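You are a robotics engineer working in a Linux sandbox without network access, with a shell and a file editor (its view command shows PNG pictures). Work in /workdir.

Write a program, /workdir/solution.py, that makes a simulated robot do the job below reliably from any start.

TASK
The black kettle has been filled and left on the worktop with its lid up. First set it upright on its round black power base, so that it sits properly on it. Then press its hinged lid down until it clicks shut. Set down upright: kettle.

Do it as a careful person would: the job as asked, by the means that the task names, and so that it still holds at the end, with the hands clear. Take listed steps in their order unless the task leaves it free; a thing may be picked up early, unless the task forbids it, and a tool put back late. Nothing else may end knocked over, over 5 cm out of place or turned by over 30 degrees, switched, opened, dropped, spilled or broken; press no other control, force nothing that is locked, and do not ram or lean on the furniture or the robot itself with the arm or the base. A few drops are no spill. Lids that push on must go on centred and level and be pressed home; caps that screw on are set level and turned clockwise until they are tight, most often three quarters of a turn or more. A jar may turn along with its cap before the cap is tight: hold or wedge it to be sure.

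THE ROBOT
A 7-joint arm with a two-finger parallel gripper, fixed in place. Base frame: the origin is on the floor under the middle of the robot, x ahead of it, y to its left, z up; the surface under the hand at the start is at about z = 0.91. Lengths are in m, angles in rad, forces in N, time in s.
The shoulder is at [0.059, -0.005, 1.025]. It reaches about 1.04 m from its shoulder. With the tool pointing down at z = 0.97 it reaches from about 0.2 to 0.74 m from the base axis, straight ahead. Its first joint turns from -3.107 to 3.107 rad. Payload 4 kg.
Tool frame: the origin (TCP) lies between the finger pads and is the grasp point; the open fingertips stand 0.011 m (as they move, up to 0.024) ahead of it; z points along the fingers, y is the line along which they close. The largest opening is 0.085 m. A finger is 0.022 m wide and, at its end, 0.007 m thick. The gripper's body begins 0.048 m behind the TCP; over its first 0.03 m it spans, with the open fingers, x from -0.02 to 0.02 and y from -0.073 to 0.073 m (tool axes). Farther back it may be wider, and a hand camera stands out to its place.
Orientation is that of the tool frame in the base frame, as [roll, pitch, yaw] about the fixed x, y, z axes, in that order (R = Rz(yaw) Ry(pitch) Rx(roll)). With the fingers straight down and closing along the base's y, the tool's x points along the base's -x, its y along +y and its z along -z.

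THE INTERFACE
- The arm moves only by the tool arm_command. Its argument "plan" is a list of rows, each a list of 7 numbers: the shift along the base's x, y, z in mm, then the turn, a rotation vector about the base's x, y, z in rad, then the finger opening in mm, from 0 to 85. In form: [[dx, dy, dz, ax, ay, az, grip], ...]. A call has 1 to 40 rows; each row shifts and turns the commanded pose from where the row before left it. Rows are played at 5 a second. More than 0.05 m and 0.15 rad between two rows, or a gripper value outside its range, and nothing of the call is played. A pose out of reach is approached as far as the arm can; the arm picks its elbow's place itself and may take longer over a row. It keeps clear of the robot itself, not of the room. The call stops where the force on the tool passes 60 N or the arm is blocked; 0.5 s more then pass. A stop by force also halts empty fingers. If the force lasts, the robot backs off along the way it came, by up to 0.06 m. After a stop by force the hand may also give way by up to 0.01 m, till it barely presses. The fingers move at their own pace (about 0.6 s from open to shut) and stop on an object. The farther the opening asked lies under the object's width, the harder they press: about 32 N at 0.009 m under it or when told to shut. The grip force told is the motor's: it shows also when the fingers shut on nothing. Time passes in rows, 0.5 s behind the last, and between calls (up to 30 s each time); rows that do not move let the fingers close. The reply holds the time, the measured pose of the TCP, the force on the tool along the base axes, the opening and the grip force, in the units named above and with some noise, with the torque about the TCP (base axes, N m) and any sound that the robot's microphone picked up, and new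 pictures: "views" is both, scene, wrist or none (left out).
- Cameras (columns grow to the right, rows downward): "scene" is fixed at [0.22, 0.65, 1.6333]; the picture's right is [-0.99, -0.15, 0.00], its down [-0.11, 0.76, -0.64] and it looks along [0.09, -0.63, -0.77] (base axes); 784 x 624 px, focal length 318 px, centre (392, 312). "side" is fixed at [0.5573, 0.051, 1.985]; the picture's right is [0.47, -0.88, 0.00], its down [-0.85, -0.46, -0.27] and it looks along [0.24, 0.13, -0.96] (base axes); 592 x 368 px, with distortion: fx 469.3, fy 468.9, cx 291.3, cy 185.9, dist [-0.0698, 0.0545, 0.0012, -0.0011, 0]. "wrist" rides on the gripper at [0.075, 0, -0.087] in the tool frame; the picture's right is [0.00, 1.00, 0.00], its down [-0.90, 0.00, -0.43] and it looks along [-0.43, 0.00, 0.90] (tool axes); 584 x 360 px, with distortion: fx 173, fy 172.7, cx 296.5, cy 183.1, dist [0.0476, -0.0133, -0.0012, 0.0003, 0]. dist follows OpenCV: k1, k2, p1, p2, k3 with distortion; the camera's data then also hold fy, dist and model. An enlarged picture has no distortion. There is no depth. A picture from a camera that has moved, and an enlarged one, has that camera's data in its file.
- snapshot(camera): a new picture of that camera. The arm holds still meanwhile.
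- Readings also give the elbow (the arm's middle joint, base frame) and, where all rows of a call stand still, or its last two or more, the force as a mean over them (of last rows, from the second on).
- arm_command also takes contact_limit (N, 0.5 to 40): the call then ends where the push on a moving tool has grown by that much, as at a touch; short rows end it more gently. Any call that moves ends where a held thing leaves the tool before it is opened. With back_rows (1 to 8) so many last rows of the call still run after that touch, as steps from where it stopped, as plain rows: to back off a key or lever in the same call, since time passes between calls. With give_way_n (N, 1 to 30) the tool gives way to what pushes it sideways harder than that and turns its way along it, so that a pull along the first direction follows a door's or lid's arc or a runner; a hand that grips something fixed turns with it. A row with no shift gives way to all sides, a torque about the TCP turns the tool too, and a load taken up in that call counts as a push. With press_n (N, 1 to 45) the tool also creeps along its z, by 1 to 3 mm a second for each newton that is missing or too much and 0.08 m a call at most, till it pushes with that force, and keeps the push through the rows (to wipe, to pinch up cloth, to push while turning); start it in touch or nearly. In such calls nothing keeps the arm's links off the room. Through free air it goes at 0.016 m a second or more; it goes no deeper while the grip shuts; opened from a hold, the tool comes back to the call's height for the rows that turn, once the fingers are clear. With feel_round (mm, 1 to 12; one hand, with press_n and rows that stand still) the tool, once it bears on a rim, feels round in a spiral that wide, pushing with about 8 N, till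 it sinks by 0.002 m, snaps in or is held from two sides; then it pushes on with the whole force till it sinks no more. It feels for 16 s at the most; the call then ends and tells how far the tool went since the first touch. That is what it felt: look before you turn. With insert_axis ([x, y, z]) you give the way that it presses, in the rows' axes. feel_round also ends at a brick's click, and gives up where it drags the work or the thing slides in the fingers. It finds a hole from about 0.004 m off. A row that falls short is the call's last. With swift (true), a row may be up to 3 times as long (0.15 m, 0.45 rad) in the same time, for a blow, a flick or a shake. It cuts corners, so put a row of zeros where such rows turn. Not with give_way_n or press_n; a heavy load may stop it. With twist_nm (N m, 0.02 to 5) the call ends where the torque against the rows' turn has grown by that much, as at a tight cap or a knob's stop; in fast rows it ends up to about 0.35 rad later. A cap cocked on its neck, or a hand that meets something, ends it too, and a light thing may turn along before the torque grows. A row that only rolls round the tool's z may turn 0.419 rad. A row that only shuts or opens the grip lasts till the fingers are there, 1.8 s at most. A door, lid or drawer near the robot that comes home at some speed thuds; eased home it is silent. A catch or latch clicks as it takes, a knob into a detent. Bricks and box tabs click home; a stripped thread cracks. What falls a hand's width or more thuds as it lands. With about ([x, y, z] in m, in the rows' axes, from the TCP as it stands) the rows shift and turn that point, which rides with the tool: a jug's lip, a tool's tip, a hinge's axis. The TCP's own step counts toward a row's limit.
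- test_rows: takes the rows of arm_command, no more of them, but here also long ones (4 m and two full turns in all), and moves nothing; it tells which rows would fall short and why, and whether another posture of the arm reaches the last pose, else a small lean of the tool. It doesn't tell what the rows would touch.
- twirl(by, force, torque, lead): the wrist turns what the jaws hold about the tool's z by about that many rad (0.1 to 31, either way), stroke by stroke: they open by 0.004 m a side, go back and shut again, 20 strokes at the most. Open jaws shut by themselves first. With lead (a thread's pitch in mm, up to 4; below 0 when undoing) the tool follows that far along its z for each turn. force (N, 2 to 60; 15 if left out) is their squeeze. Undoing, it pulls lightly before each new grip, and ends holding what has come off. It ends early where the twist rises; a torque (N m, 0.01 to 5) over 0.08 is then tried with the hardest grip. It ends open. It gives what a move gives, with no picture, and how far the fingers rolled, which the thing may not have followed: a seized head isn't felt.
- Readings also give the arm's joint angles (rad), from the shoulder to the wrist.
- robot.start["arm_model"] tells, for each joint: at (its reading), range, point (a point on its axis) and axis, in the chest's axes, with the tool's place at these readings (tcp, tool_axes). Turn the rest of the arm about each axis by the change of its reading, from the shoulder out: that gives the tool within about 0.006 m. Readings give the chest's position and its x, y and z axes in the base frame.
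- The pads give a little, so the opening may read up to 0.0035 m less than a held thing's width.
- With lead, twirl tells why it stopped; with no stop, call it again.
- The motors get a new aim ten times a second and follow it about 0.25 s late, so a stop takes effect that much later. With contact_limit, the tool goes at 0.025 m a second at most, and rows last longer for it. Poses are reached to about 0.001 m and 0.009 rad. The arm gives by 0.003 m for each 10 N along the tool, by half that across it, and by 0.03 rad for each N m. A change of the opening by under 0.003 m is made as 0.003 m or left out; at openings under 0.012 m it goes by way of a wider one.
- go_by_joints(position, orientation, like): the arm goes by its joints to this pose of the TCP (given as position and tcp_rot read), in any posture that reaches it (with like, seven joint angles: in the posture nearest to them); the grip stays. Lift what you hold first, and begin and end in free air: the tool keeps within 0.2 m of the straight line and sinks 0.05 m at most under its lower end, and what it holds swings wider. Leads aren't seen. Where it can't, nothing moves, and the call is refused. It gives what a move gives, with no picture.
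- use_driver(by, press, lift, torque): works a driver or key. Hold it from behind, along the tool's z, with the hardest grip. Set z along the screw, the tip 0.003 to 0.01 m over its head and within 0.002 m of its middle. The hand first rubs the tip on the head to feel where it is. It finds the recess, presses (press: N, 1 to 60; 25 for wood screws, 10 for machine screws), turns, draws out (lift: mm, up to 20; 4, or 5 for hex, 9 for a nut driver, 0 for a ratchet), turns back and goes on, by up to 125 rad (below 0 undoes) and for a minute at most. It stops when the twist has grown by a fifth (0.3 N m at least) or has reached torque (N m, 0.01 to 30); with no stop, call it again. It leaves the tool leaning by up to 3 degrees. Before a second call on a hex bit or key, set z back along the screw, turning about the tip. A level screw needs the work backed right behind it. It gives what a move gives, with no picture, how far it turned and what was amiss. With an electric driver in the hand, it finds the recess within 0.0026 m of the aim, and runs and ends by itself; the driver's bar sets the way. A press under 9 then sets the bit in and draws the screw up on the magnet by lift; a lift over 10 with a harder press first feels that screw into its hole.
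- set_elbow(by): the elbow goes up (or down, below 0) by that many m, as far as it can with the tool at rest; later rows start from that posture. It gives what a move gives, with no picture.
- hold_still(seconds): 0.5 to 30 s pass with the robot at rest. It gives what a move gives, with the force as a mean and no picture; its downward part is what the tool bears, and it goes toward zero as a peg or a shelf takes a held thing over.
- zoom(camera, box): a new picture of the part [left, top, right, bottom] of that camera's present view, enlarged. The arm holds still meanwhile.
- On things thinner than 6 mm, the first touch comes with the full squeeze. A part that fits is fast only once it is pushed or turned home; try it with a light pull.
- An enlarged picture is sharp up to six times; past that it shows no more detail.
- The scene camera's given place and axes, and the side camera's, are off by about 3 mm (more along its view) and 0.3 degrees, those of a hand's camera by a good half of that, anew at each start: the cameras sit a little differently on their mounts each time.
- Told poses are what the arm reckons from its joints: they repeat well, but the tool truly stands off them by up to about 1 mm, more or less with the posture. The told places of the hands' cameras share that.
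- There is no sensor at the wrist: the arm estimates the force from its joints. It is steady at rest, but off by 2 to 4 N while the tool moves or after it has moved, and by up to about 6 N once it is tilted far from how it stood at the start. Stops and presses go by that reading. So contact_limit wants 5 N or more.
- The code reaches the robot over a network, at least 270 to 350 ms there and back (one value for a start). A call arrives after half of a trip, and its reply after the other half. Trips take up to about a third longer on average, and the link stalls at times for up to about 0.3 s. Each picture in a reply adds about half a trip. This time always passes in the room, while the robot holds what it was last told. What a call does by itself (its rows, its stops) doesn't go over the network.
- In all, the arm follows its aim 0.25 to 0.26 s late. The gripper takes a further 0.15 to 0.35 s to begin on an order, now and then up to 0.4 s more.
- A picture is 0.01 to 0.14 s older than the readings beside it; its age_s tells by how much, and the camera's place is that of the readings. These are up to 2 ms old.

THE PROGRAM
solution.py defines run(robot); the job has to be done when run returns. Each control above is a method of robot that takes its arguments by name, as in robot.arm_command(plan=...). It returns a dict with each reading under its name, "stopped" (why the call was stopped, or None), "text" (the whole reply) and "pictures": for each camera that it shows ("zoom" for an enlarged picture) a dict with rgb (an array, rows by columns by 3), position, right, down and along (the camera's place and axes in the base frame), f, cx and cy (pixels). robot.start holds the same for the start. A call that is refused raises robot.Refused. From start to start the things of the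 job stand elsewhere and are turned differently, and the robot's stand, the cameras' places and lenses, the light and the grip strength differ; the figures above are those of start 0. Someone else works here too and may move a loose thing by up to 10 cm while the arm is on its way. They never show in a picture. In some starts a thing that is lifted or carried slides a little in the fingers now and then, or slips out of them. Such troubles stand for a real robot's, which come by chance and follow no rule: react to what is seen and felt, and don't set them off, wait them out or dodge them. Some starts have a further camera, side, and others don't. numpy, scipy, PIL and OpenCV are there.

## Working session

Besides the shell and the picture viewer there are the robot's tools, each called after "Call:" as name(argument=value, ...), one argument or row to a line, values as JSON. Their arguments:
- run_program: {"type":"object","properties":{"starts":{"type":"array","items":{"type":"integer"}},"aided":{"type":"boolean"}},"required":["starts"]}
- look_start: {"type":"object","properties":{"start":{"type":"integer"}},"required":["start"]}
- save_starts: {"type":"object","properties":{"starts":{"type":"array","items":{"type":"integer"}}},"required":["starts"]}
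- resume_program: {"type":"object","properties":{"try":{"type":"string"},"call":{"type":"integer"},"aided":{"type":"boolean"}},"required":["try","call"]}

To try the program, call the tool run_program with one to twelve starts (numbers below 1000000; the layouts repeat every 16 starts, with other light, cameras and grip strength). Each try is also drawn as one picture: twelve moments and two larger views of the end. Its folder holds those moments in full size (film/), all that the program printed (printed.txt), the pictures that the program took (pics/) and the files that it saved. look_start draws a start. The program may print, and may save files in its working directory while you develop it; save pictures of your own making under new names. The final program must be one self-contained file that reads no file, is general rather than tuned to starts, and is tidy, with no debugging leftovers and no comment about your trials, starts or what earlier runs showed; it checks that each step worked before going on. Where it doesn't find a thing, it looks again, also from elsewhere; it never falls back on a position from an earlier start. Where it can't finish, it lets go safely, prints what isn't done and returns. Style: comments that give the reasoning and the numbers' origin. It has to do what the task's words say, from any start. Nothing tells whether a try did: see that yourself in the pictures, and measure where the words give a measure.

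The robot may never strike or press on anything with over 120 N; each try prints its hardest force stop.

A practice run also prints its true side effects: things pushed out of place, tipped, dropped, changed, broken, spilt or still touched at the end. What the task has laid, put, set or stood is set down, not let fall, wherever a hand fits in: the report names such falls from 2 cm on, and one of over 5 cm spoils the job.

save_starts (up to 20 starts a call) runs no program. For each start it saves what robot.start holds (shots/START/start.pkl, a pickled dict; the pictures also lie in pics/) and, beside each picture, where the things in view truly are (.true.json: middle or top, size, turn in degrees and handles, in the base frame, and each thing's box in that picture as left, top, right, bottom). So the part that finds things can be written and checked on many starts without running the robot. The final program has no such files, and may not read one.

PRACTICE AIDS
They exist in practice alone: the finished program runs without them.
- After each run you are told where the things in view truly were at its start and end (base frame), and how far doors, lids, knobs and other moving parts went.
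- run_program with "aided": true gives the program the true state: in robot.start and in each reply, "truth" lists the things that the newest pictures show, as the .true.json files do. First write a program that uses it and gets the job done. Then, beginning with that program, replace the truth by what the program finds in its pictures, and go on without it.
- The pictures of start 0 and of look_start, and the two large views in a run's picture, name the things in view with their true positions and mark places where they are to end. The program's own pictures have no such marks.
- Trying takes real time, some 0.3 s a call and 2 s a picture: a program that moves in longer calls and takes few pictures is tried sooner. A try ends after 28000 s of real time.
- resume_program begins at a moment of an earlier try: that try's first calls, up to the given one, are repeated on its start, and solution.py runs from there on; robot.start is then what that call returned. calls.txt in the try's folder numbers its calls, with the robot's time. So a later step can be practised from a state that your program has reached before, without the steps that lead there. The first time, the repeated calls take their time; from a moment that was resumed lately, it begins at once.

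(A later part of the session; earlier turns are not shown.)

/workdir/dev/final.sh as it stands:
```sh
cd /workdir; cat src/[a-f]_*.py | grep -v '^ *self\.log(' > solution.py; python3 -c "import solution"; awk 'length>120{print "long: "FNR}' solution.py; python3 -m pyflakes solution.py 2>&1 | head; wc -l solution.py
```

```bash
cd /workdir && sh dev/final.sh && cp solution.py final_v3.py && cp -r src src_v9 && grep -n "log\b\|log(\|pickle\|open(\|truth" solution.py; sed -n 1,345p solution.py
```

```text
python3.13: No module named pyflakes
1163 solution.py
207:        self.shades = np.log(cv2.GaussianBlur(self.rgb.astype(np.float32), (0, 0), 0.9) + 10)
"""Sets the filled kettle on its power base, then presses its lid shut.

The program goes round one loop: look, do the step that is still open, look again. So every step is checked, and a
kettle that has slipped or a thing that someone has moved needs no more than another round.

Seeing: the outlines of the kettle and its base are fitted to the wrist and scene pictures together.
Carrying: the handle is wedged slantwise between the pads. The kettle travels under 4 cm above the worktop, so that
it cannot fall far, and in short hops, with a look at it and at the base after each.
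Shutting: the shut fingers tip the lid over, then press its knob, harder and harder, until the click is heard.

Lengths are in m, angles in rad and places in the robot's base frame, unless a comment says otherwise.
"""
from collections import namedtuple
from contextlib import suppress
from itertools import product

import cv2
import numpy as np
from scipy import ndimage
from scipy.linalg import block_diag
from scipy.optimize import least_squares
from scipy.spatial.transform import Rotation

# ----------------------------------------------------------------------------------------------------------------------
# Geometry
# ----------------------------------------------------------------------------------------------------------------------

UP = np.array([0.0, 0.0, 1.0])
TOP = 0.91  # height of the worktop, from the task
deg = np.radians


def unit(v):
    return v / np.linalg.norm(v, axis=-1, keepdims=True)


def level(angle):
    """The level unit vector at this angle from x."""
    return np.stack([np.cos(angle), np.sin(angle), np.zeros_like(angle)], -1)


def bearing(v):
    """The angle of a vector from x, seen from above."""
    return np.arctan2(v[..., 1], v[..., 0])


def apart(a, b):
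    """The distance of two points, seen from above; apart(a, 0) is that from the robot's axis."""
    return np.linalg.norm((a - b)[..., :2], axis=-1)


def wrap(angle):
    return (angle + np.pi) % (2 * np.pi) - np.pi


def turn(vector):
    """The matrix of a rotation vector."""
    return Rotation.from_rotvec(vector).as_matrix()


def turn_between(start, end):
    """The rotation vector that takes one set of axes to another."""
    return Rotation.from_matrix(end @ start.T).as_rotvec()


def ring(radius, height, n=40):
    return radius * level(np.arange(n) * 2 * np.pi / n) + height * UP


def box(xs, ys, zs):
    return np.array([[x, y, z] for x in xs for y in ys for z in zs], float)


def plane(middle, half, step=0.01):
    """A square, level grid of points."""
    span = np.arange(-half, half + step / 2, step)
    return middle + np.stack(np.meshgrid(span, span, [0.0], indexing='ij'), -1)[:, :, 0]


BALL = np.vstack([ring(np.cos(e), np.sin(e), 8) for e in (-1.2, -0.6, 0, 0.6, 1.2)])  # points on a unit sphere


# ----------------------------------------------------------------------------------------------------------------------
# Shapes: lists of convex parts, each given by its corners. The sizes of the kettle and its base are triangulated from
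# pictures of them. The kettle's frame has its origin in the middle of the foot and its x towards the handle.
# ----------------------------------------------------------------------------------------------------------------------

FOOT = 0.078  # radius of the kettle's foot
HANDLE = np.array([(60, 178), (80, 181), (98, 180), (114, 172), (121, 158), (125, 113),
                   (126, 71), (119, 53), (104, 43), (74, 38)]) / 1000  # the handle's middle line, as x and z
BAR = 0.011  # radius of the handle's round bar
HINGE = np.array([0.0615, 0, 0.199])
LID_UP = deg(82)
RIM, SEAT = 0.023, 0.017  # the base is a shallow dish: heights of its rim and of its floor
IN_SEAT = 0.011  # the foot has 6 mm of play in the seat, and the rim's slope guides it in from 5 mm farther off
OVERLAP = 0.17  # with their middles nearer than this, the foot reaches over the base (radius 0.09)


def kettle_parts(lid):
    """The kettle with its lid open by this angle; the figures are in mm."""
    body = np.vstack([ring(r, z) for r, z in ((76, 0), (78, 4), (78, 16), (60.5, 191), (57, 196))])
    spout = np.vstack([box([x], (-y, y), [z]) for x, y, z in ((-75, 4, 199), (-52, 25, 198), (-64, 5, 165))])
    switch = box((97, 125), (-11.5, 11.5), (20, 25)) @ turn(deg(-60) * UP).T
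    plate = np.vstack([ring(58, 198.5), ring(58, 201), [(-13, 0, 213)]])
    plate[:, 0] = np.maximum(plate[:, 0], -42)  # the lid is cut off straight at the spout
    knob = np.vstack([ring(11, 217, 16), ring(11, 225, 16)]) + (-13, 0, 0)
    hoops = [ring(BAR, 0, 16) @ turn([0, np.arctan2(dx, dz), 0]).T + (x, 0, z)
             for (x, z), (dx, dz) in zip(HANDLE, np.gradient(HANDLE, axis=0))]
    return ([p / 1000 for p in (body, spout, switch)]
            + [(p / 1000 - HINGE) @ turn([0, lid, 0]).T + HINGE for p in (plate, knob)]
            + [np.vstack(pair) for pair in zip(hoops, hoops[1:])])


def base_parts():
    return [np.vstack([ring(r, z, 48) for r, z in ((0.09, 0), (0.09, 0.012), (0.0885, RIM))])]


def hand_parts(gap):
    """The hand in the tool frame; the figures are in mm, from the robot's description and its outline in pictures."""
    g = 1000 * gap
    tip = 24.5 - 13.5 * (g / 85) ** 2.6  # the fingertips advance from 11 to 24 mm as they shut
    parts = []
    for side in (-1, 1):
        pad = np.vstack([box((-11, 11), (g / 2, g / 2 + 7), [tip]),
                         box((-11, 11), (g / 2, g / 2 + 13), (tip - 7, tip - 38))])
        link = np.vstack([box((-w, w), [y], [z]) for w, y, z in (
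            (19, g / 2, tip - 40), (13, g / 2 + 13, tip - 36), (13, g / 2 + 29, tip - 48),
            (13, 62 + g / 12, -60 - 0.3 * g), (13, 40, -95), (19, 6, -80))])
        parts += [pad * [1, side, 1], link * [1, side, 1]]
    palm = np.vstack([box((-20, 20), (-20, 20), [-48]), box((-30, 30), (-42, 42), (-80, -105))])
    camera = np.vstack([box((64, 97), (-13, 13), (-112, -82)), box([30], (-8, 8), (-126, -114))])
    housings = box((-54, -30), (-22, 22), (-122, -82)), box((30, 76), (-46, 46), (-170, -135))
    wrist = np.vstack([ring(42, -100, 12), ring(42, -260, 12)])
    return [p / 1000 for p in (*parts, palm, camera, *housings, wrist)]


class Thing:
    """A shape at a place, and how well the last fit bore that place out."""

    def __init__(self, parts, foot, axes):
        self.parts, self.foot, self.axes = parts, np.array(foot, float), axes
        self.pivot = np.zeros(3)  # the point, in its own frame, that a fit turns it about
        self.seen = 0  # how many points of its outline were in view
        self.support = 0.0  # the share of them that lay on an edge in the pictures
        self.top_support = 0.0  # the same for the points that only a raised lid has

    def copy(self):
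        return Thing(self.parts, self.foot, self.axes)

    def placed(self):
        return [p @ self.axes.T + self.foot for p in self.parts]

    def pose(self, local):
        """A tool pose (TCP, axes) in the thing's frame, brought into the base frame."""
        return self.foot + self.axes @ local[0], self.axes @ local[1]

    @property
    def yaw(self):
        return bearing(self.axes[:, 0])

    @property
    def tilt(self):
        return np.arccos(min(1.0, self.axes[2, 2]))


# ----------------------------------------------------------------------------------------------------------------------
# Fitting outlines to pictures
# ----------------------------------------------------------------------------------------------------------------------

# How far the fit may move a thing: standard deviations of the shifts along, and the turns about, x, y and z.
STANDING = (0.05, 0.05, 1e-4, 1e-4, 1e-4, 0.5)  # the kettle on the worktop
RAISED = (0.02, 0.02, 0.003, 0.04, 0.04, 0.2)  # the kettle on the base, where it may lean
HELD = (0.002, 0.002, 0.008, 0.02, 0.02, 0.15)  # in the fingers it can slide down the bar and swing about it
LYING = (0.05, 0.05, 1e-4, 1e-4, 1e-4, 1e-4)  # the round base
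NUDGED = (0.008, 0.008, *LYING[2:])  # the base, whose place was known a moment ago

# How far from the outline each round of the fit looks for an edge. The narrow search keeps the kettle's foot from
# being drawn to the base's rim, which is 12 mm farther out.
WIDE = (0.012, 0.012, 0.008, 0.006, 0.004, 0.003, 0.003)
NARROW = (0.008, 0.006, 0.005, 0.004, 0.003, 0.003)

# Shadows and dark things behind it hide part of an outline, so a right fit has a support of 0.4 to 0.7 only;
# stray edges give a wrong one up to about 0.2.
FOUND, CHANCE = 0.3, 0.2


class View:
    """A picture without distortion, with the robot's own parts blanked out (as NaN)."""

    def __init__(self, picture, mount_error=0.0, robot_parts=()):
        self.eye = np.array(picture['position'], float)
        self.axes = np.array([picture['right'], picture['down'], picture['along']], float)
        self.f = picture['f']
        self.centre = np.array([picture['cx'], picture['cy']], float) - 0.5  # pixels' middles at whole numbers
        self.mount_error = mount_error  # by how much the line of sight may be off
        self.rgb = np.ascontiguousarray(picture['rgb'])
        hidden = np.zeros(self.rgb.shape[:2], np.uint8)
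        if 'dist' in picture:
            (cx, cy), f = self.centre, self.f
            lens, ideal = (np.array([[f, 0, cx], [0, fy, cy], [0, 0, 1]]) for fy in (picture.get('fy', f), f))
            self.rgb = cv2.undistort(self.rgb, lens, np.array(picture['dist'], float), None, ideal)
            hidden[ndimage.binary_opening(self.rgb.max(2) == 0, np.ones((3, 3)))] = 1  # the empty margin that leaves
        for part in robot_parts:
            if self.depth(part).max() > 0.01:
                self.paint(hidden, part)
        # In logarithms, a step is the same under any light and colour cast; the 10 damps the grain in the dark.
        self.shades = np.log(cv2.GaussianBlur(self.rgb.astype(np.float32), (0, 0), 0.9) + 10)
        self.shades[cv2.dilate(hidden, np.ones((5, 5), np.uint8)) > 0] = np.nan
        # Kettle and base are dark and neutral, worktop and tiles lighter and warm: 0.7 brightness + 1.3 red over blue.
        self.tone = self.shades @ np.float32([2.0, 0.0, -1.3])

    def depth(self, points):
        return (points - self.eye) @ self.axes[2]

    def project(self, points):
        local = (points - self.eye) @ self.axes.T
        return self.centre + self.f * local[..., :2] / np.maximum(local[..., 2:], 0.005)

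    def paint(self, mask, part):
        cv2.fillConvexPoly(mask, cv2.convexHull(self.project(part).astype(np.int32)), 1)

    def hides(self, thing, points):
        """Whether the thing, with 8 mm added for the error of its place and for blur, covers each of the points."""
        mask = np.zeros(self.tone.shape, np.uint8)
        for part in thing.placed():
            self.paint(mask, (part[:, None] + 0.008 * BALL).reshape(-1, 3))
        return self.sample(self.project(points), np.float32(mask)) > 0

    def sample(self, pixels, image=None):
        image = self.tone if image is None else image
        values = ndimage.map_coordinates(image, pixels.reshape(-1, 2).T[::-1], order=1, cval=np.nan)
        return values.reshape(pixels.shape[:-1])


def outline(view, things, spacing=0.005):
    """Points along the things' joint outline, its outward normals in the picture, and whose each point is."""
    hulls, found = [], []
    for index, thing in enumerate(things):
        for part in thing.placed():
            part = part[view.depth(part) > 0.01]
            if len(part) < 4:
                continue
            pixels = view.project(part)
            a = cv2.convexHull(pixels.astype(np.float32), returnPoints=False)[:, 0]
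            b = np.roll(a, -1)
            normal = unit((pixels[b] - pixels[a]) @ [[0, -1], [1, 0]] + 1e-9)
            hulls.append((normal, (normal * pixels[a]).sum(1)))
            length = np.linalg.norm(pixels[b] - pixels[a], axis=1) * view.depth(part[a]) / view.f
            ends = np.r_[0, np.cumsum(length)]
            at = np.arange(spacing / 2, ends[-1], spacing)
            edge = np.searchsorted(ends, at) - 1
            share = ((at - ends[edge]) / length[edge])[:, None]
            found.append(np.column_stack([part[a[edge]] * (1 - share) + part[b[edge]] * share,
                                          normal[edge], np.full(len(edge), index)]))
    if not found:
        return np.zeros((0, 3)), np.zeros((0, 2)), np.zeros(0, int)
    found = np.vstack(found)
    points, normals = found[:, :3], found[:, 3:5]
    # Black on black shows no edge: a point counts only if 2 mm beyond it lies neither another part nor the robot.
    outside = view.project(points) + normals * (0.002 * view.f / view.depth(points))[:, None]
    keep = np.isfinite(view.sample(outside))
    for normal, offset in hulls:
        keep &= (outside @ normal.T - offset).max(1) > 0
    return points[keep], normals[keep], found[keep, 5].astype(int)


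def find_edges(view, points, normals, reach):
    """How far along its normal the picture's edge lies from each point, and how clear that edge is (0 to 1)."""
    scale = view.f / view.depth(points)
    steps = np.linspace(-reach, reach, 25)
    half = np.maximum(1.0, scale * max(0.0008, reach / 10))[:, None, None] * normals[:, None]
    along = (0.0015 * scale)[:, None, None] * (normals @ [[0, 1], [-1, 0]])[:, None]
    line = view.project(points)[:, None] + (scale[:, None] * steps)[..., None] * normals[:, None]
    rise = sum(view.sample(line + half + k * along) - view.sample(line - half + k * along) for k in (-1, 0, 1)) / 3
    rise = np.nan_to_num(np.maximum(rise, -0.4 * rise))  # a fall counts less: it needs a gleam or a darker background
    peak = (rise[:, 1:-1] >= rise[:, :-2]) & (rise[:, 1:-1] > rise[:, 2:])
    best = 1 + (peak * rise[:, 1:-1] * np.exp(-(steps[1:-1] / reach) ** 2)).argmax(1)  # near peaks are preferred
    before, at, after = (rise[np.arange(len(best)), best + k] for k in (-1, 0, 1))
    vertex = np.clip(0.5 * (after - before) / (2 * at - before - after + 1e-6), -0.5, 0.5)  # of the parabola
    clarity = np.clip((at - 0.04) / 0.2, 0, 1)  # a step of 4 % is mere grain, one of a quarter a sure edge
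    return steps[best] + (steps[1] - steps[0]) * vertex, peak.any(1) * clarity


def edge_equations(view, things, others, reach):
    """For each outline point: how six moves of each thing and two of the camera shift it; then the shift it needs,
    its edge's clarity, whose point it is and its height."""
    points, normals, owner = outline(view, [*things, *others])
    points, normals, owner = (a[owner < len(things)] for a in (points, normals, owner))
    slope = ((view.project(points) - view.centre) * normals).sum(1) / view.f
    outward = np.column_stack([normals, -slope]) @ view.axes
    levers = [np.cross(points - thing.foot - thing.axes @ thing.pivot, outward) for thing in things]
    by_things = np.hstack([(owner == i)[:, None] * np.hstack([outward, lever]) for i, lever in enumerate(levers)])
    by_camera = normals * view.depth(points)[:, None]
    return by_things, by_camera, *find_edges(view, points, normals, reach), owner, points[:, 2]


def fit(things, slack, views, others=(), reaches=WIDE):
    """Moves the things until their outlines lie on edges in all views, and sets their support. The others only hide
    them. Each camera's line of sight may give way by its mount's error; how far it did is returned."""
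    if not views:
        return np.zeros((1, 2))
    n = 6 * len(things)
    sigma = np.r_[np.ravel(slack), np.repeat([view.mount_error for view in views], 2)]
    moved = np.zeros(len(sigma))
    for reach in reaches:
        equations = []
        for view, skew in zip(views, moved[n:].reshape(-1, 2)):
            centre, view.centre = view.centre, view.centre + view.f * skew
            equations.append(edge_equations(view, things, others, reach))
            view.centre = centre
        by_things, by_camera, *rest = zip(*equations)
        rows = np.hstack([np.vstack(by_things), block_diag(*by_camera)])
        errors, clarity, owners, heights = map(np.concatenate, rest)
        # Least squares, reweighted so that stray edges drop out. Neighbouring points err alike, so each is trusted
        # to 3 mm only.
        step = np.zeros(len(sigma))
        for width in (reach, reach / 2, reach / 3, reach / 3):
            weighted = rows.T * clarity / (1 + ((errors - rows @ step) / width) ** 2) ** 2 / 0.003 ** 2
            step = np.linalg.solve(weighted @ rows + np.diag(sigma ** -2.0), weighted @ errors - moved / sigma ** 2)
        moved += step
        for thing, (shift, spin) in zip(things, step[:n].reshape(-1, 2, 3)):
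            pivot = thing.foot + thing.axes @ thing.pivot + shift
            thing.axes = turn(spin) @ thing.axes
            thing.foot = pivot - thing.axes @ thing.pivot
    agree = clarity * np.exp(-((errors - rows @ step) / 0.0015) ** 2)  # 1.5 mm: how true the shapes are
    for i, thing in enumerate(things):
        own = owners == i
        top = own & (heights > thing.foot[2] + 0.235)  # 1 cm above the knob of a shut lid
        thing.seen = own.sum()
        thing.support = agree[own].sum() / (own.sum() + 10)  # the added counts keep a few points from proving much
        thing.top_support = agree[top].sum() / (top.sum() + 3)
    return moved[n:].reshape(-1, 2)


def best_fit(guesses, slack, views, others=(), **how):
    for guess in guesses:
        fit([guess], [slack], views, others, **how)
    return max(guesses, key=lambda guess: guess.support)


# ----------------------------------------------------------------------------------------------------------------------
# Finding the kettle, its base, the cord and the free worktop
# ----------------------------------------------------------------------------------------------------------------------

def contrast(view, inside, outside):
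```

```bash
cd /workdir && sed -n 345,660p solution.py
```

```text
def contrast(view, inside, outside):
    """The step in tone between pairs of points, capped so that a whole outline outweighs a few strong edges."""
    rise = view.sample(view.project(outside)) - view.sample(view.project(inside))
    return np.nan_to_num(np.clip(rise, -0.3, 0.4)) * (view.depth(inside) > 0.02)


def likely_places(views, profile, grid, count):
    """The places on the grid where a dark, round thing shows best. The profile lists points of its outline as
    degrees from the side that faces the camera, radius and height."""
    angle, radius, height = np.array(profile, float).T
    places, score = grid[..., None, :], np.zeros(grid.shape[:2])
    for view in views:
        outward = level(bearing(view.eye - places) + deg(angle))
        edge = places + radius[:, None] * outward + height[:, None] * UP
        sight = unit(view.eye - edge)
        across = 0.011 * unit(outward - sight * (outward * sight).sum(-1, keepdims=True))  # just over a grid step
        score += contrast(view, edge - across, edge + across).mean(-1)
    peaks = np.argwhere(score == ndimage.maximum_filter(score, 7))
    return grid[tuple(peaks[np.argsort(-score[tuple(peaks.T)])[:count]].T)]


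def best_match(views, candidates, shifts, width):
    """The candidate whose outline, at the best of the shifts, has most contrast over this width to either side."""
    scores = []
    for thing in candidates:
        score = np.zeros(len(shifts))
        for view in views:
            points, normals, _ = outline(view, [thing], 1.7 * width)
            moved, across = points + shifts[:, None], width * normals @ view.axes[:2]
            score += contrast(view, moved - across, moved + across).sum(1) / (len(points) + 10)
        thing.foot = thing.foot + shifts[score.argmax()]
        scores.append(score.max())
    return candidates[np.argmax(scores)]


def search_base(views, grid, kettle):
    """The best fit of the base on the grid. Its outline is its lower edge in front and its rim behind."""
    profile = [(a, 0.09, RIM * (abs(a) > 90)) for a in range(-180, 180, 15)]
    guesses = [Thing(base_parts(), place, np.eye(3)) for place in likely_places(views, profile, grid, 5)]
    return best_fit(guesses, LYING, views, [kettle])


def kettle_at(foot, yaw, lid, base):
    """The kettle as it would rest here: on the worktop, in the seat, on the rim, or propped against the rim."""
    away = np.inf if base is None else apart(foot, base.foot)
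    height, axes = 0.0, turn(yaw * UP)
    if away < 0.09:
        height = SEAT if away < IN_SEAT else RIM
    elif away < FOOT + 0.088:
        tilt = np.arctan2(RIM, away + FOOT - 0.088)  # the foot's far edge is on the worktop, the rim (0.088) under it
        height, axes = FOOT * np.sin(tilt), turn(tilt * level(bearing(foot - base.foot) + np.pi / 2)) @ axes
    return Thing(kettle_parts(lid), np.r_[foot[:2], TOP + height], axes)


def refit(kettle, views, base):
    """Fits a kettle that is at rest, with the freedom that its place leaves it."""
    if kettle.foot[2] < TOP + 0.001:
        return fit([kettle], [STANDING], views)
    skews = fit([kettle], [RAISED], views, [base], NARROW)
    return skews if kettle.support > FOUND else fit([kettle], [RAISED], views, [base])  # it may lean far


def search_kettle(views, grid, lid, base, last=None):
    """The best fit of the kettle on the grid: first its round body, then the way the handle points, then all of it."""
    profile = [(a, 0.079 - 0.1 * z, z) for a in (-90, 90) for z in np.linspace(0.02, 0.18, 7)]  # the tapering sides
    profile += [(a, FOOT, 0) for a in range(-60, 61, 20)] + [(a, 0.06, 0.196) for a in range(120, 241, 30)]
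    shifts, yaws = box(*[np.linspace(-0.02, 0.02, 9)] * 2, [0]), deg(np.arange(0, 360, 10))
    if base is not None:
        grid = grid + RIM * UP * (apart(grid, base.foot) < 0.13)[..., None]  # about there the base lifts it
    guesses = [best_match(views, [kettle_at(place, yaw, lid, base) for yaw in yaws], shifts, 0.006)
               for place in likely_places(views, profile, grid, 3)]
    if last is not None:
        guesses.append(kettle_at(last.foot, last.yaw, lid, base))
    for guess in guesses:
        refit(guess, views, base)
    return max(guesses, key=lambda guess: guess.support)


Cord = namedtuple('Cord', 'point across loose')


def cord_on_seat(view, base, kettle):
    """The base's cord, if it lies on the seat: a point on its nearer half, the direction across it, and whether it
    is loose. A loose cord shows all the way over the seat; one that breaks off is caught in the base."""
    grid = plane(base.foot + SEAT * UP, 0.07, 0.001)
    edges = ndimage.gaussian_gradient_magnitude(view.sample(view.project(grid), view.shades[..., 1]), 1.2)
    # Within 6 cm of its middle a bare seat is evenly shaded, and grain seldom makes a slope of 6 % per mm.
    seat = (apart(grid, base.foot) < 0.06) & np.isfinite(edges) & ~view.hides(kettle, grid)
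    points = grid[seat & (edges > 0.06)]
    if len(points) < 150:  # in mm2: 2.5 cm of a 6 mm cord
        return None
    along = np.linalg.eigh(np.cov(points.T))[1][:, -1]
    across = np.cross(UP, along)
    line = grid[seat & (abs((grid - points.mean(0)) @ across) < 0.002)]
    unseen = np.setdiff1d(np.round(1000 * line @ along), np.round(1000 * points @ along))  # whole mm along that line
    nearer = points[apart(points, 0) <= np.median(apart(points, 0))]
    return Cord(nearer.mean(0), across, len(unseen) < 20)  # a bend or a dull stretch hides less than that


class Worktop:
    """A map, in cells of 1 cm, of where bare worktop shows round the base. Each view has a vote on each cell."""

    def __init__(self, views, base, kettle):
        grid = plane(base.foot, 0.6)
        away = apart(grid, base.foot)
        votes = np.zeros(away.shape)
        for view in views:
            pixels = view.project(grid)
            red, green, blue = (view.sample(pixels, view.shades[..., k]) for k in range(3))
            seen = np.isfinite(red) & (view.depth(grid) > 0.05) & ~view.hides(kettle, grid)
            colour = np.stack([red, red - green, green - blue], -1)
            usual = colour[seen & (away > 0.1) & (away < 0.25)]
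            if len(usual) > 200:
                for k in (0, 1):  # the lighter and redder quarter of what surrounds the base is surely worktop
                    usual = usual[usual[:, k] >= np.median(usual[:, k])]
                off = colour - np.median(usual, 0)
                # Toaster, hob and pans are darker than a shadow on it (0.58 as bright); the tiles are yellower.
                votes += seen * np.where((off[..., 0] > -0.55) & (off[..., 2] - off[..., 1] < 0.13), 1, -1)
        free = ndimage.median_filter((votes > 0) | (away < 0.1) | (apart(grid, kettle.foot) < 0.14), 5)
        self.room = 0.01 * (ndimage.distance_transform_edt(free) - ndimage.distance_transform_edt(~free))
        self.corner = grid[0, 0]

    def clearance(self, points):
        """The distance of each point from what isn't worktop; below 0 where it is over such a thing."""
        cells = (points - self.corner)[..., :2] / 0.01
        return ndimage.map_coordinates(self.room, np.moveaxis(cells, -1, 0), order=1, mode='nearest')


# ----------------------------------------------------------------------------------------------------------------------
# The arm. A pose is a pair: the TCP and the tool's axes as the columns of a matrix.
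# ----------------------------------------------------------------------------------------------------------------------

# Free moves keep the hand in the layer of air above the open lid (1.23 when the kettle is on its base) and under the
# cooker hood (1.535, from 0.38 off the robot's axis) and the wall cupboards (1.43, from 0.62 off it).
FLOOR = 1.24
CEILING = (0.34, 0.38, 0.54, 0.60), (1.70, 1.52, 1.52, 1.41)  # distances from the axis, and the height allowed there
HIGH = 1.28  # the TCP's height in that layer


def aim(azimuth, pitch, roll=0.0):
    """Tool axes for fingers that point along the azimuth and down by the pitch, with the camera on top."""
    forward = level(azimuth) * np.cos(pitch) - UP * np.sin(pitch)
    across = level(azimuth - np.pi / 2)
    return np.column_stack([np.cross(across, forward), across, forward]) @ turn(roll * UP)


def backed(pose, by=0.09):
    """The pose drawn back, level, from where the fingers point."""
    return pose[0] - by * level(bearing(pose[1][:, 2])), pose[1]


class Arm:
    """Moves, readings and pictures."""

    def __init__(self, robot):
        self.robot, self.reading, self.model = robot, robot.start, robot.start['arm_model']
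        self.grip = 85  # the opening last asked for, in mm
        self.clicked = False  # whether a click has been heard
        self.chest = np.array(robot.start['chest position'])
        shoulder, elbow, wrist = np.array(self.model['point'])[[1, 3, 5]]
        self.shoulder = shoulder + self.chest
        self.upper, self.fore, self.hand = np.linalg.norm(np.diff([shoulder, elbow, wrist, self.model['tcp']], axis=0),
                                                          axis=1)
        self.bulk = np.vstack([*hand_parts(0.085), 0.055 * BALL - self.hand * UP])  # the hand and the wrist joint
        self.cameras = {name: View(robot.start['pictures'][name]) for name in ('wrist', 'scene')}
        self.wrist_eye = (self.cameras['wrist'].eye - self.tcp) @ self.axes
        self.wrist_axes = self.cameras['wrist'].axes @ self.axes
        # The scene camera is said to be off by 0.3 degrees and 3 mm, together 0.007 rad at its distance.
        self.scene_skew, self.scene_error = np.zeros(2), 0.007

    @property
    def tcp(self):
        return np.array(self.reading['position'])

    @property
    def axes(self):
        return Rotation.from_euler('xyz', self.reading['tcp_rot']).as_matrix()

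    @property
    def gap(self):
        return self.reading['finger_gap']

    def at(self, tcp, axes):
        return np.linalg.norm(self.tcp - tcp) < 0.02 and np.linalg.norm(turn_between(self.axes, axes)) < 0.1

    def call(self, control, **arguments):
        reply = getattr(self.robot, control)(**arguments)
        self.reading = {**self.reading, **reply}
        self.clicked |= any(line.startswith('heard') and 'click' in line for line in reply['text'].splitlines())
        return reply

    def forward(self, joints):
        """The pose for these joint angles, or the poses for many sets of them."""
        tcp, axes = np.array(self.model['tcp']), np.array(self.model['tool_axes']).T
        for i in reversed(range(7)):
            point = self.model['point'][i]
            step = turn(np.multiply.outer(joints[..., i] - self.model['at'][i], self.model['axis'][i]))
            tcp, axes = point + (step @ (tcp - point)[..., None])[..., 0], step @ axes
        return tcp + self.chest, axes

    def posture(self, tcp, axes, elbow_out=0.0):
        """Joint angles for a pose, with the elbow on top or swung aside by an angle; None if it is out of reach."""
        reach = tcp - self.hand * axes[:, 2] - self.shoulder
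        length = np.linalg.norm(reach)
        if not 0.262 < length < self.upper + self.fore - 0.008:  # short of the elbow's stop, and of full stretch
            return None
        elbow = np.arccos((length ** 2 - self.upper ** 2 - self.fore ** 2) / (2 * self.upper * self.fore))
        lean = np.arccos(reach[2] / length) - np.arcsin(self.fore * np.sin(elbow) / length)
        upper = turn(elbow_out * reach / length) @ turn(bearing(reach) * UP) @ turn([0, lean, 0])
        shoulder = Rotation.from_matrix(upper).as_euler('ZYZ') * [1, 1, -1] if elbow_out else (bearing(reach), lean, 0)
        rest = turn([0, -elbow, 0]) @ upper.T @ axes @ turn(np.pi * UP)
        wrists = [(np.arctan2(-s * rest[1, 2], s * rest[0, 2]), s * np.arccos(np.clip(rest[2, 2], -1, 1)),
                   np.arctan2(-s * rest[2, 1], -s * rest[2, 0])) for s in (1, -1)]
        wrist = min(wrists, key=lambda w: w[0] ** 2 + w[2] ** 2)  # of the two, the less twisted
        return np.r_[shoulder, elbow, wrist] if abs(wrist[1]) < 1.8 else None  # the wrist bends to 2.04

    def reaches(self, *poses):
        return all(self.posture(*pose) is not None for pose in poses)

    def in_reach(self, poses):
        """The first poses of a path, as far as the arm can follow them, and back off, without a leap of its joints."""
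        reached, last = [], None
        for pose in poses:
            joints = self.posture(*pose)
            if joints is None or not self.reaches(backed(pose)) or reached and abs(joints - last).max() > 0.6:
                break
            reached, last = [*reached, pose], joints
        return reached

    def move(self, *poses, speed=0.15, grip=None, rest=1, **guard):
        """Goes straight through the poses and stands still for some rows. False if the arm was stopped."""
        self.grip = self.grip if grip is None else grip
        rows, tcp, axes = [], self.tcp, self.axes
        for next_tcp, next_axes in poses:
            shift, spin = next_tcp - tcp, turn_between(axes, next_axes)
            # Five rows a second; at the top speed a row is 0.03 m or 0.12 rad, within the 0.05 and 0.15 allowed.
            count = int(max(np.linalg.norm(shift), np.linalg.norm(spin) / 4) / (speed / 5)) + 1
            rows += [[*(1000 * shift / count).tolist(), *(spin / count).tolist(), self.grip]] * count
            tcp, axes = next_tcp, next_axes
        rows += [[0, 0, 0, 0, 0, 0, self.grip]] * rest
        replies = (self.call('arm_command', plan=rows[i:i + 40], **guard) for i in range(0, len(rows), 40))
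        return not any(reply['stopped'] for reply in replies)

    def shift(self, by, **how):
        return self.move((self.tcp + by, self.axes), **how)

        self.move(grip=opening, rest=6)  # the fingers begin up to 0.75 s late and need up to 0.6 s

    def intrusion(self, tcp, axes):
        """How far the hand sticks out of the free layer, for one pose or many."""
        points = tcp[..., None, :] + self.bulk @ np.swapaxes(axes, -1, -2)
        height = points[..., 2]
        return np.maximum(FLOOR - height, height - np.interp(apart(points, 0), *CEILING)).max(-1).clip(0)

    def detour(self, goal):
        """The postures to pass on the way to the goal's, as few as keep the hand in the free layer; [] if none do."""
        start = np.array(self.reading['joint angles'])
        low, high = np.array(self.model['range']).T
        allowed = self.intrusion(*self.forward(np.array([start, goal]))).max() + 0.005

        def stops(bends):
            line = np.linspace(start, goal, len(bends) // 7 + 2)[1:-1]
            return np.vstack([start, np.clip(line + bends.reshape(-1, 7), low + 0.05, high - 0.05), goal])

        def intrusions(bends):
            way = stops(bends)
            return self.intrusion(*self.forward(np.linspace(way[:-1], way[1:], 9).reshape(-1, 7)))

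        for count in range(4):
            bends = np.zeros(7 * count)
            if count:  # bending the way by a radian costs as much as 5 mm of intrusion
                bends = least_squares(lambda b: np.r_[intrusions(b), 0.005 * b], bends, max_nfev=25).x
            if intrusions(bends).max() < allowed:
                return stops(bends)[1:]
        return []

    def swing(self, tcp, axes, elbow_out=0.0):
        """Goes to a pose by the joints, so as to arrive in a known posture. False if it isn't there afterwards."""
        goal = self.posture(tcp, axes, elbow_out)
        way = [] if goal is None else self.detour(goal)
        with suppress(self.robot.Refused):
            for count, joints in enumerate(way, 1):
                position, orientation = (tcp, axes) if count == len(way) else self.forward(joints)
                if self.call('go_by_joints', position=position.tolist(), like=joints.tolist(),
                             orientation=Rotation.from_matrix(orientation).as_euler('xyz').tolist())['stopped']:
                    break
        return self.at(tcp, axes)

    def view(self, camera, around=None, radius=0.0):
        """A list with a new view, whole or enlarged to a ball round a point; empty if that ball isn't in sight."""
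        lens = self.cameras[camera]
        if camera == 'wrist':
            lens.eye, lens.axes = self.tcp + self.axes @ self.wrist_eye, self.wrist_axes @ self.axes.T
        if around is None:
            picture = self.call('snapshot', camera=camera)['pictures'][camera]
        else:
            pixels = lens.project(around + radius * BALL)
            low, high = np.clip([pixels.min(0), pixels.max(0)], 0, lens.rgb.shape[1::-1])
            if (high - low).min() < 20:
                return []
            picture = self.call('zoom', camera=camera, box=[int(x) for x in (*low, *high)])['pictures']['zoom']
        parts = [part @ self.axes.T + self.tcp for part in hand_parts(self.gap)]
        if camera == 'wrist':
            return [View(picture, 0.005, parts[:5])]  # its mount is better but nearer; it sees the fingers and palm
        joints = [self.tcp - self.hand * self.axes[:, 2], np.array(self.reading['elbow']), self.shoulder]
        parts += [np.vstack([a + 0.065 * BALL, b + 0.065 * BALL]) for a, b in zip(joints, joints[1:])]  # the links
        view = View(picture, self.scene_error, parts)
        view.centre += view.f * self.scene_skew
        return [view]

    def views(self, around=None, radius=0.0):
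        return self.view('wrist', around, radius) + self.view('scene', around, radius)


# ----------------------------------------------------------------------------------------------------------------------
```

Call:
run_program(
  starts=[305,306,307,308,309,310,311,312],
)

```text
start 305: the program ran to its end; ended at 260 s after 105 calls; force stops 0; side effects: none; picture: runs/058_start305/film.png
truly, at the start (base frame, m): kettle middle [0.626, 0.214, 1.008], turned -106.0 degrees; kettle base top [0.791, -0.218, 0.928], turned 138.0 degrees; kettle lid middle [0.62, 0.193, 1.166], turned to 81.9 degrees (shut 0.0, open 82.0); kettle switch middle [0.526, 0.216, 0.932], turned to -0.0 degrees (shut 0.0, open 14.0); hob power key middle [0.296, -0.063, 0.916], slid to -0.0 (shut 0.0, open 0.002); hob minus key middle [0.268, -0.091, 0.916], slid to -0.0 (shut 0.0, open 0.002); hob plus key middle [0.24, -0.12, 0.916], slid to -0.0 (shut 0.0, open 0.002); pan lid middle [0.368, -0.269, 1.021], turned -135.0 degrees; toaster browning dial middle [0.857, 0.084, 0.948], turned to 100.0 degrees (shut 0.0, open 250.0); pan lid middle [0.573, -0.325, 1.031], turned -135.0 degrees; saucepan middle [0.351, -0.322, 0.967], turned -107.0 degrees; hob one zone key middle [0.197, -0.162, 0.916], slid to -0.0 (shut 0.0, open 0.002); stew pan middle [0.573, -0.325, 0.964], turned -135.0 degrees
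truly, at the end (base frame, m): kettle middle [0.799, -0.19, 1.024], turned 79.0 degrees; kettle base top [0.791, -0.218, 0.927], turned 138.0 degrees; kettle lid middle [0.794, -0.217, 1.125], turned to -0.0 degrees (shut 0.0, open 82.0); pan lid middle [0.368, -0.269, 1.021], turned -135.0 degrees; pan lid middle [0.573, -0.325, 1.031], turned -135.0 degrees; hob power key middle [0.296, -0.063, 0.916], slid to -0.0 (shut 0.0, open 0.002)
truly, parts that move: kettle lid turns from 0 (shut) to 82 (open) degrees: 81.9 at the start, -0 to 81.9 on the way, -0 at the end; kettle switch turns from 0 (shut) to 14 (open) degrees: -0 at the start, -0 to -0 on the way, 0 at the end; hob power key slides from 0 (shut) to 2 (open) mm: -0 at the start, -0 to -0 on the way, -0 at the end; hob minus key slides from 0 (shut) to 2 (open) mm: -0 at the start, -0 to -0 on the way, -0 at the end; hob plus key slides from 0 (shut) to 2 (open) mm: -0 at the start, -0 to -0 on the way, -0 at the end; toaster browning dial turns from 0 (shut) to 250 (open) degrees: 100 at the start, 100 to 100 on the way, 100 at the end; hob one zone key slides from 0 (shut) to 2 (open) mm: -0 at the start, -0 to -0 on the way, -0 at the end; toaster lever slides from 0 (shut) to 76 (open) mm: -0 at the start, -0 to -0 on the way, -0 at the end
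Done: the kettle sits on its base, and its lid has clicked shut.

start 306: the program ran to its end; ended at 199 s after 100 calls; force stops 0; side effects: none; picture: runs/058_start306/film.png
truly, at the start (base frame, m): kettle middle [0.625, 0.229, 1.008], turned 119.0 degrees; kettle base top [0.805, -0.117, 0.927], turned 55.0 degrees; kettle lid middle [0.614, 0.248, 1.166], turned to 81.9 degrees (shut 0.0, open 82.0); hob power key middle [0.332, -0.028, 0.916], slid to -0.0 (shut 0.0, open 0.002); hob minus key middle [0.303, -0.056, 0.916], slid to -0.0 (shut 0.0, open 0.002); hob plus key middle [0.275, -0.084, 0.916], slid to -0.0 (shut 0.0, open 0.002); kettle switch middle [0.697, 0.297, 0.932], turned to -0.0 degrees (shut 0.0, open 14.0); pan lid middle [0.403, -0.233, 1.021], turned -135.0 degrees; dryer water tank middle [0.636, 0.131, 0.762], slid to 0.0 (shut 0.0, open 0.26); saucepan middle [0.387, -0.287, 0.967], turned -107.0 degrees; dryer dial middle [0.336, -0.008, 0.762], turned to 0.0 degrees (shut 0.0, open 300.0); kettle cord middle [0.819, -0.138, 1.03]; pan lid middle [0.608, -0.29, 1.031], turned -135.0 degrees; kettle base middle [0.805, -0.117, 0.921], turned 55.0 degrees; stew pan middle [0.608, -0.29, 0.964], turned -135.0 degrees; toaster browning dial middle [0.892, 0.119, 0.948], turned to 100.0 degrees (shut 0.0, open 250.0)
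truly, at the end (base frame, m): kettle middle [0.791, -0.093, 1.024], turned 118.0 degrees; kettle base top [0.806, -0.126, 0.927], turned 62.0 degrees; kettle lid middle [0.804, -0.118, 1.125], turned to -0.0 degrees (shut 0.0, open 82.0); pan lid middle [0.403, -0.233, 1.021], turned -135.0 degrees; kettle cord middle [0.803, -0.167, 1.035]
truly, parts that move: kettle lid turns from 0 (shut) to 82 (open) degrees: 81.9 at the start, -0 to 81.9 on the way, -0 at the end; hob power key slides from 0 (shut) to 2 (open) mm: -0 at the start, -0 to -0 on the way, -0 at the end; hob minus key slides from 0 (shut) to 2 (open) mm: -0 at the start, -0 to -0 on the way, -0 at the end; hob plus key slides from 0 (shut) to 2 (open) mm: -0 at the start, -0 to -0 on the way, -0 at the end; kettle switch turns from 0 (shut) to 14 (open) degrees: -0 at the start, -0 to -0 on the way, 0 at the end; dryer water tank slides from 0 (shut) to 260 (open) mm: 0 at the start, 0 to 0 on the way, 0 at the end; dryer dial turns from 0 (shut) to 300 (open) degrees: 0 at the start, 0 to 0 on the way, 0 at the end; toaster browning dial turns from 0 (shut) to 250 (open) degrees: 100 at the start, 100 to 100 on the way, 100 at the end
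Done: the kettle sits on its base, and its lid has clicked shut.

start 307: the program ran to its end; ended at 190 s after 82 calls; force stops 0; side effects: none; picture: runs/058_start307/film.png
truly, at the start (base frame, m): kettle middle [0.744, 0.271, 1.008], turned 166.0 degrees; kettle base top [0.805, -0.08, 0.927], turned -67.0 degrees; kettle lid middle [0.723, 0.276, 1.166], turned to 81.9 degrees (shut 0.0, open 82.0); pan lid middle [0.403, -0.233, 1.021], turned -135.0 degrees; pan lid middle [0.608, -0.29, 1.031], turned -135.0 degrees; saucepan middle [0.387, -0.287, 0.967], turned -107.0 degrees; hob power key middle [0.332, -0.028, 0.916], slid to -0.0 (shut 0.0, open 0.002); stew pan middle [0.608, -0.29, 0.964], turned -135.0 degrees; hob minus key middle [0.303, -0.056, 0.916], slid to -0.0 (shut 0.0, open 0.002); hob plus key middle [0.275, -0.084, 0.916], slid to -0.0 (shut 0.0, open 0.002); kettle base middle [0.805, -0.08, 0.921], turned -67.0 degrees; dryer dial middle [0.336, -0.008, 0.762], turned to 0.0 degrees (shut 0.0, open 300.0); milk pan middle [0.24, -0.45, 0.976], turned -100.0 degrees; pan lid middle [0.407, -0.52, 1.051], turned -135.0 degrees
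truly, at the end (base frame, m): kettle middle [0.791, -0.053, 1.024], turned 119.0 degrees; kettle base top [0.805, -0.08, 0.927], turned -67.0 degrees; kettle lid middle [0.804, -0.077, 1.125], turned to -0.0 degrees (shut 0.0, open 82.0); hob power key middle [0.332, -0.028, 0.916], slid to -0.0 (shut 0.0, open 0.002); pan lid middle [0.403, -0.233, 1.021], turned -135.0 degrees; hob minus key middle [0.303, -0.056, 0.916], slid to -0.0 (shut 0.0, open 0.002)
truly, parts that move: kettle lid turns from 0 (shut) to 82 (open) degrees: 81.9 at the start, -0 to 81.9 on the way, -0 at the end; hob power key slides from 0 (shut) to 2 (open) mm: -0 at the start, -0 to -0 on the way, -0 at the end; hob minus key slides from 0 (shut) to 2 (open) mm: -0 at the start, -0 to -0 on the way, -0 at the end; hob plus key slides from 0 (shut) to 2 (open) mm: -0 at the start, -0 to -0 on the way, -0 at the end; dryer dial turns from 0 (shut) to 300 (open) degrees: 0 at the start, 0 to 0 on the way, 0 at the end; grease filter flap turns from 0 (shut) to 70 (open) degrees: 0.4 at the start, 0.4 to 0.4 on the way, 0.4 at the end; toaster browning dial turns from 0 (shut) to 250 (open) degrees: 100 at the start, 100 to 100 on the way, 100 at the end; kettle switch turns from 0 (shut) to 14 (open) degrees: -0 at the start, -0 to -0 on the way, 0 at the end
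Done: the kettle sits on its base, and its lid has clicked shut.

start 308: the program ran to its end; ended at 199 s after 86 calls; force stops 0; side effects: none; picture: runs/058_start308/film.png
truly, at the start (base frame, m): kettle middle [0.661, 0.187, 1.008], turned 178.0 degrees; kettle base top [0.882, -0.136, 0.927], turned -22.0 degrees; kettle lid middle [0.639, 0.188, 1.166], turned to 81.9 degrees (shut 0.0, open 82.0); hob power key middle [0.367, -0.063, 0.916], slid to -0.0 (shut 0.0, open 0.002); hob minus key middle [0.339, -0.091, 0.916], slid to -0.0 (shut 0.0, open 0.002); kettle switch middle [0.641, 0.285, 0.932], turned to -0.0 degrees (shut 0.0, open 14.0); hob plus key middle [0.31, -0.12, 0.916], slid to -0.0 (shut 0.0, open 0.002); pan lid middle [0.438, -0.269, 1.021], turned -135.0 degrees; hob one zone key middle [0.268, -0.162, 0.916], slid to -0.0 (shut 0.0, open 0.002); saucepan middle [0.422, -0.322, 0.967], turned -107.0 degrees; hob two zone key middle [0.24, -0.19, 0.916], slid to -0.0 (shut 0.0, open 0.002); pan lid middle [0.643, -0.325, 1.031], turned -135.0 degrees
truly, at the end (base frame, m): kettle middle [0.862, -0.108, 1.024], turned 120.0 degrees; kettle base top [0.882, -0.136, 0.927], turned -22.0 degrees; kettle lid middle [0.876, -0.132, 1.125], turned to -0.0 degrees (shut 0.0, open 82.0)
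truly, parts that move: kettle lid turns from 0 (shut) to 82 (open) degrees: 81.9 at the start, -0 to 81.9 on the way, -0 at the end; hob power key slides from 0 (shut) to 2 (open) mm: -0 at the start, -0 to -0 on the way, -0 at the end; hob minus key slides from 0 (shut) to 2 (open) mm: -0 at the start, -0 to -0 on the way, -0 at the end; kettle switch turns from 0 (shut) to 14 (open) degrees: -0 at the start, -0 to -0 on the way, 0 at the end; hob plus key slides from 0 (shut) to 2 (open) mm: -0 at the start, -0 to -0 on the way, -0 at the end; hob one zone key slides from 0 (shut) to 2 (open) mm: -0 at the start, -0 to -0 on the way, -0 at the end; hob two zone key slides from 0 (shut) to 2 (open) mm: -0 at the start, -0 to -0 on the way, -0 at the end; toaster lever slides from 0 (shut) to 76 (open) mm: -0 at the start, -0 to -0 on the way, -0 at the end
Done: the kettle sits on its base, and its lid has clicked shut.

start 309: the program ran to its end; ended at 203 s after 93 calls; force stops 0; side effects: none; picture: runs/058_start309/film.png
truly, at the start (base frame, m): kettle middle [0.519, -0.42, 1.008], turned 92.0 degrees; kettle base top [0.489, -0.777, 0.927], turned -165.0 degrees; kettle lid middle [0.518, -0.398, 1.166], turned to 81.9 degrees (shut 0.0, open 82.0)
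truly, at the end (base frame, m): kettle middle [0.504, -0.753, 1.024], turned 60.0 degrees; kettle base top [0.489, -0.777, 0.927], turned -165.0 degrees; kettle lid middle [0.49, -0.777, 1.125], turned to -0.0 degrees (shut 0.0, open 82.0)
truly, parts that move: kettle lid turns from 0 (shut) to 82 (open) degrees: 81.9 at the start, -0 to 81.9 on the way, -0 at the end; hob power key slides from 0 (shut) to 2 (open) mm: -0 at the start, -0 to -0 on the way, -0 at the end; hob minus key slides from 0 (shut) to 2 (open) mm: -0 at the start, -0 to -0 on the way, -0 at the end; hob plus key slides from 0 (shut) to 2 (open) mm: -0 at the start, -0 to -0 on the way, -0 at the end; kettle switch turns from 0 (shut) to 14 (open) degrees: -0 at the start, -0 to -0 on the way, 0 at the end; kettle socket switch turns from 0 (shut) to 16 (open) degrees: 16 at the start, 16 to 16 on the way, 16 at the end; dryer water tank slides from 0 (shut) to 260 (open) mm: 0 at the start, 0 to 0 on the way, 0 at the end; dryer dial turns from 0 (shut) to 300 (open) degrees: 0 at the start, 0 to 0 on the way, 0 at the end
Done: the kettle sits on its base, and its lid has clicked shut.

start 310: the program ran to its end; ended at 262 s after 113 calls; force stops 0; side effects: none; picture: runs/058_start310/film.png
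truly, at the start (base frame, m): kettle middle [0.738, 0.204, 1.008], turned -92.0 degrees; kettle base top [0.9, -0.153, 0.927], turned 21.0 degrees; kettle lid middle [0.737, 0.182, 1.166], turned to 81.9 degrees (shut 0.0, open 82.0); kettle switch middle [0.64, 0.184, 0.932], turned to -0.0 degrees (shut 0.0, open 14.0); hob power key middle [0.367, -0.063, 0.916], slid to -0.0 (shut 0.0, open 0.002); hob minus key middle [0.339, -0.091, 0.916], slid to -0.0 (shut 0.0, open 0.002); hob plus key middle [0.31, -0.12, 0.916], slid to -0.0 (shut 0.0, open 0.002); pan lid middle [0.438, -0.269, 1.021], turned -135.0 degrees; hob one zone key middle [0.268, -0.162, 0.916], slid to -0.0 (shut 0.0, open 0.002); dryer dial middle [0.371, -0.043, 0.762], turned to 0.0 degrees (shut 0.0, open 300.0); saucepan middle [0.422, -0.322, 0.967], turned -107.0 degrees; dryer water tank middle [0.671, 0.095, 0.762], slid to 0.0 (shut 0.0, open 0.26); dryer power button middle [0.323, -0.094, 0.795], slid to -0.0 (shut 0.0, open 0.003); hob two zone key middle [0.24, -0.19, 0.916], slid to -0.0 (shut 0.0, open 0.002); pan lid middle [0.643, -0.325, 1.031], turned -135.0 degrees; dryer start button middle [0.323, -0.094, 0.75], slid to -0.0 (shut 0.0, open 0.003)
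truly, at the end (base frame, m): kettle middle [0.897, -0.126, 1.024], turned 100.0 degrees; kettle base top [0.901, -0.153, 0.927], turned 20.0 degrees; kettle lid middle [0.901, -0.154, 1.125], turned to -0.0 degrees (shut 0.0, open 82.0)
truly, parts that move: kettle lid turns from 0 (shut) to 82 (open) degrees: 81.9 at the start, -0 to 81.9 on the way, -0 at the end; kettle switch turns from 0 (shut) to 14 (open) degrees: -0 at the start, -0 to -0 on the way, 0 at the end; hob power key slides from 0 (shut) to 2 (open) mm: -0 at the start, -0 to -0 on the way, -0 at the end; hob minus key slides from 0 (shut) to 2 (open) mm: -0 at the start, -0 to -0 on the way, -0 at the end; hob plus key slides from 0 (shut) to 2 (open) mm: -0 at the start, -0 to -0 on the way, -0 at the end; hob one zone key slides from 0 (shut) to 2 (open) mm: -0 at the start, -0 to -0 on the way, -0 at the end; dryer dial turns from 0 (shut) to 300 (open) degrees: 0 at the start, 0 to 0 on the way, 0 at the end; dryer water tank slides from 0 (shut) to 260 (open) mm: 0 at the start, 0 to 0 on the way, 0 at the end
Done: the kettle sits on its base, and its lid has clicked shut.

start 311: the program ran to its end; ended at 248 s after 104 calls; force stops 0; side effects: none; picture: runs/058_start311/film.png
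truly, at the start (base frame, m): kettle middle [0.634, 0.078, 1.008], turned -169.0 degrees; kettle base top [0.893, -0.135, 0.927], turned 144.0 degrees; kettle lid middle [0.613, 0.074, 1.166], turned to 81.9 degrees (shut 0.0, open 82.0); hob power key middle [0.332, -0.028, 0.916], slid to -0.0 (shut 0.0, open 0.002); hob minus key middle [0.303, -0.056, 0.916], slid to -0.0 (shut 0.0, open 0.002); hob plus key middle [0.275, -0.084, 0.916], slid to -0.0 (shut 0.0, open 0.002); pan lid middle [0.403, -0.233, 1.021], turned -135.0 degrees; hob one zone key middle [0.233, -0.127, 0.916], slid to -0.0 (shut 0.0, open 0.002); hob two zone key middle [0.204, -0.155, 0.916], slid to -0.0 (shut 0.0, open 0.002); saucepan middle [0.387, -0.287, 0.967], turned -107.0 degrees; kettle switch middle [0.593, 0.169, 0.932], turned to -0.0 degrees (shut 0.0, open 14.0); hob three zone key middle [0.176, -0.183, 0.916], slid to -0.0 (shut 0.0, open 0.002); dryer dial middle [0.336, -0.008, 0.762], turned to 0.0 degrees (shut 0.0, open 300.0); hob four zone key middle [0.148, -0.211, 0.916], slid to -0.0 (shut 0.0, open 0.002); pan lid middle [0.608, -0.29, 1.031], turned -135.0 degrees; stew pan middle [0.608, -0.29, 0.964], turned -135.0 degrees
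truly, at the end (base frame, m): kettle middle [0.881, -0.107, 1.024], turned 106.0 degrees; kettle base top [0.893, -0.135, 0.927], turned 144.0 degrees; kettle lid middle [0.888, -0.134, 1.125], turned to -0.0 degrees (shut 0.0, open 82.0); toaster browning dial middle [0.892, 0.119, 0.948], turned to 100.0 degrees (shut 0.0, open 250.0)
truly, parts that move: kettle lid turns from 0 (shut) to 82 (open) degrees: 81.9 at the start, -0 to 81.9 on the way, -0 at the end; hob power key slides from 0 (shut) to 2 (open) mm: -0 at the start, -0 to -0 on the way, -0 at the end; hob minus key slides from 0 (shut) to 2 (open) mm: -0 at the start, -0 to -0 on the way, -0 at the end; hob plus key slides from 0 (shut) to 2 (open) mm: -0 at the start, -0 to -0 on the way, -0 at the end; hob one zone key slides from 0 (shut) to 2 (open) mm: -0 at the start, -0 to -0 on the way, -0 at the end; hob two zone key slides from 0 (shut) to 2 (open) mm: -0 at the start, -0 to -0 on the way, -0 at the end; kettle switch turns from 0 (shut) to 14 (open) degrees: -0 at the start, -0 to -0 on the way, 0 at the end; hob three zone key slides from 0 (shut) to 2 (open) mm: -0 at the start, -0 to -0 on the way, -0 at the end
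Done: the kettle sits on its base, and its lid has clicked shut.

start 312: the program ran to its end; ended at 200 s after 84 calls; force stops 0; side effects: none; picture: runs/058_start312/film.png
truly, at the start (base frame, m): kettle middle [0.785, 0.226, 1.008], turned 105.0 degrees; kettle base top [0.856, -0.115, 0.927], turned -169.0 degrees; kettle lid middle [0.779, 0.246, 1.166], turned to 81.9 degrees (shut 0.0, open 82.0); hob power key middle [0.402, -0.098, 0.916], slid to -0.0 (shut 0.0, open 0.002); hob minus key middle [0.374, -0.127, 0.916], slid to -0.0 (shut 0.0, open 0.002); hob plus key middle [0.346, -0.155, 0.916], slid to -0.0 (shut 0.0, open 0.002); hob one zone key middle [0.303, -0.197, 0.916], slid to -0.0 (shut 0.0, open 0.002); pan lid middle [0.474, -0.304, 1.021], turned -135.0 degrees; dryer dial middle [0.407, -0.079, 0.762], turned to 0.0 degrees (shut 0.0, open 300.0); dryer water tank middle [0.707, 0.06, 0.762], slid to 0.0 (shut 0.0, open 0.26); hob two zone key middle [0.275, -0.226, 0.916], slid to -0.0 (shut 0.0, open 0.002); saucepan middle [0.457, -0.357, 0.967], turned -107.0 degrees
truly, at the end (base frame, m): kettle middle [0.842, -0.09, 1.024], turned 117.0 degrees; kettle base top [0.856, -0.115, 0.927], turned -169.0 degrees; kettle lid middle [0.854, -0.115, 1.125], turned to -0.0 degrees (shut 0.0, open 82.0)
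truly, parts that move: kettle lid turns from 0 (shut) to 82 (open) degrees: 81.9 at the start, -0 to 81.9 on the way, -0 at the end; hob power key slides from 0 (shut) to 2 (open) mm: -0 at the start, -0 to -0 on the way, -0 at the end; hob minus key slides from 0 (shut) to 2 (open) mm: -0 at the start, -0 to -0 on the way, -0 at the end; hob plus key slides from 0 (shut) to 2 (open) mm: -0 at the start, -0 to -0 on the way, -0 at the end; hob one zone key slides from 0 (shut) to 2 (open) mm: -0 at the start, -0 to -0 on the way, -0 at the end; dryer dial turns from 0 (shut) to 300 (open) degrees: 0 at the start, 0 to 0 on the way, 0 at the end; dryer water tank slides from 0 (shut) to 260 (open) mm: 0 at the start, 0 to 0 on the way, 0 at the end; hob two zone key slides from 0 (shut) to 2 (open) mm: -0 at the start, -0 to -0 on the way, -0 at the end
Done: the kettle sits on its base, and its lid has clicked shut.
```

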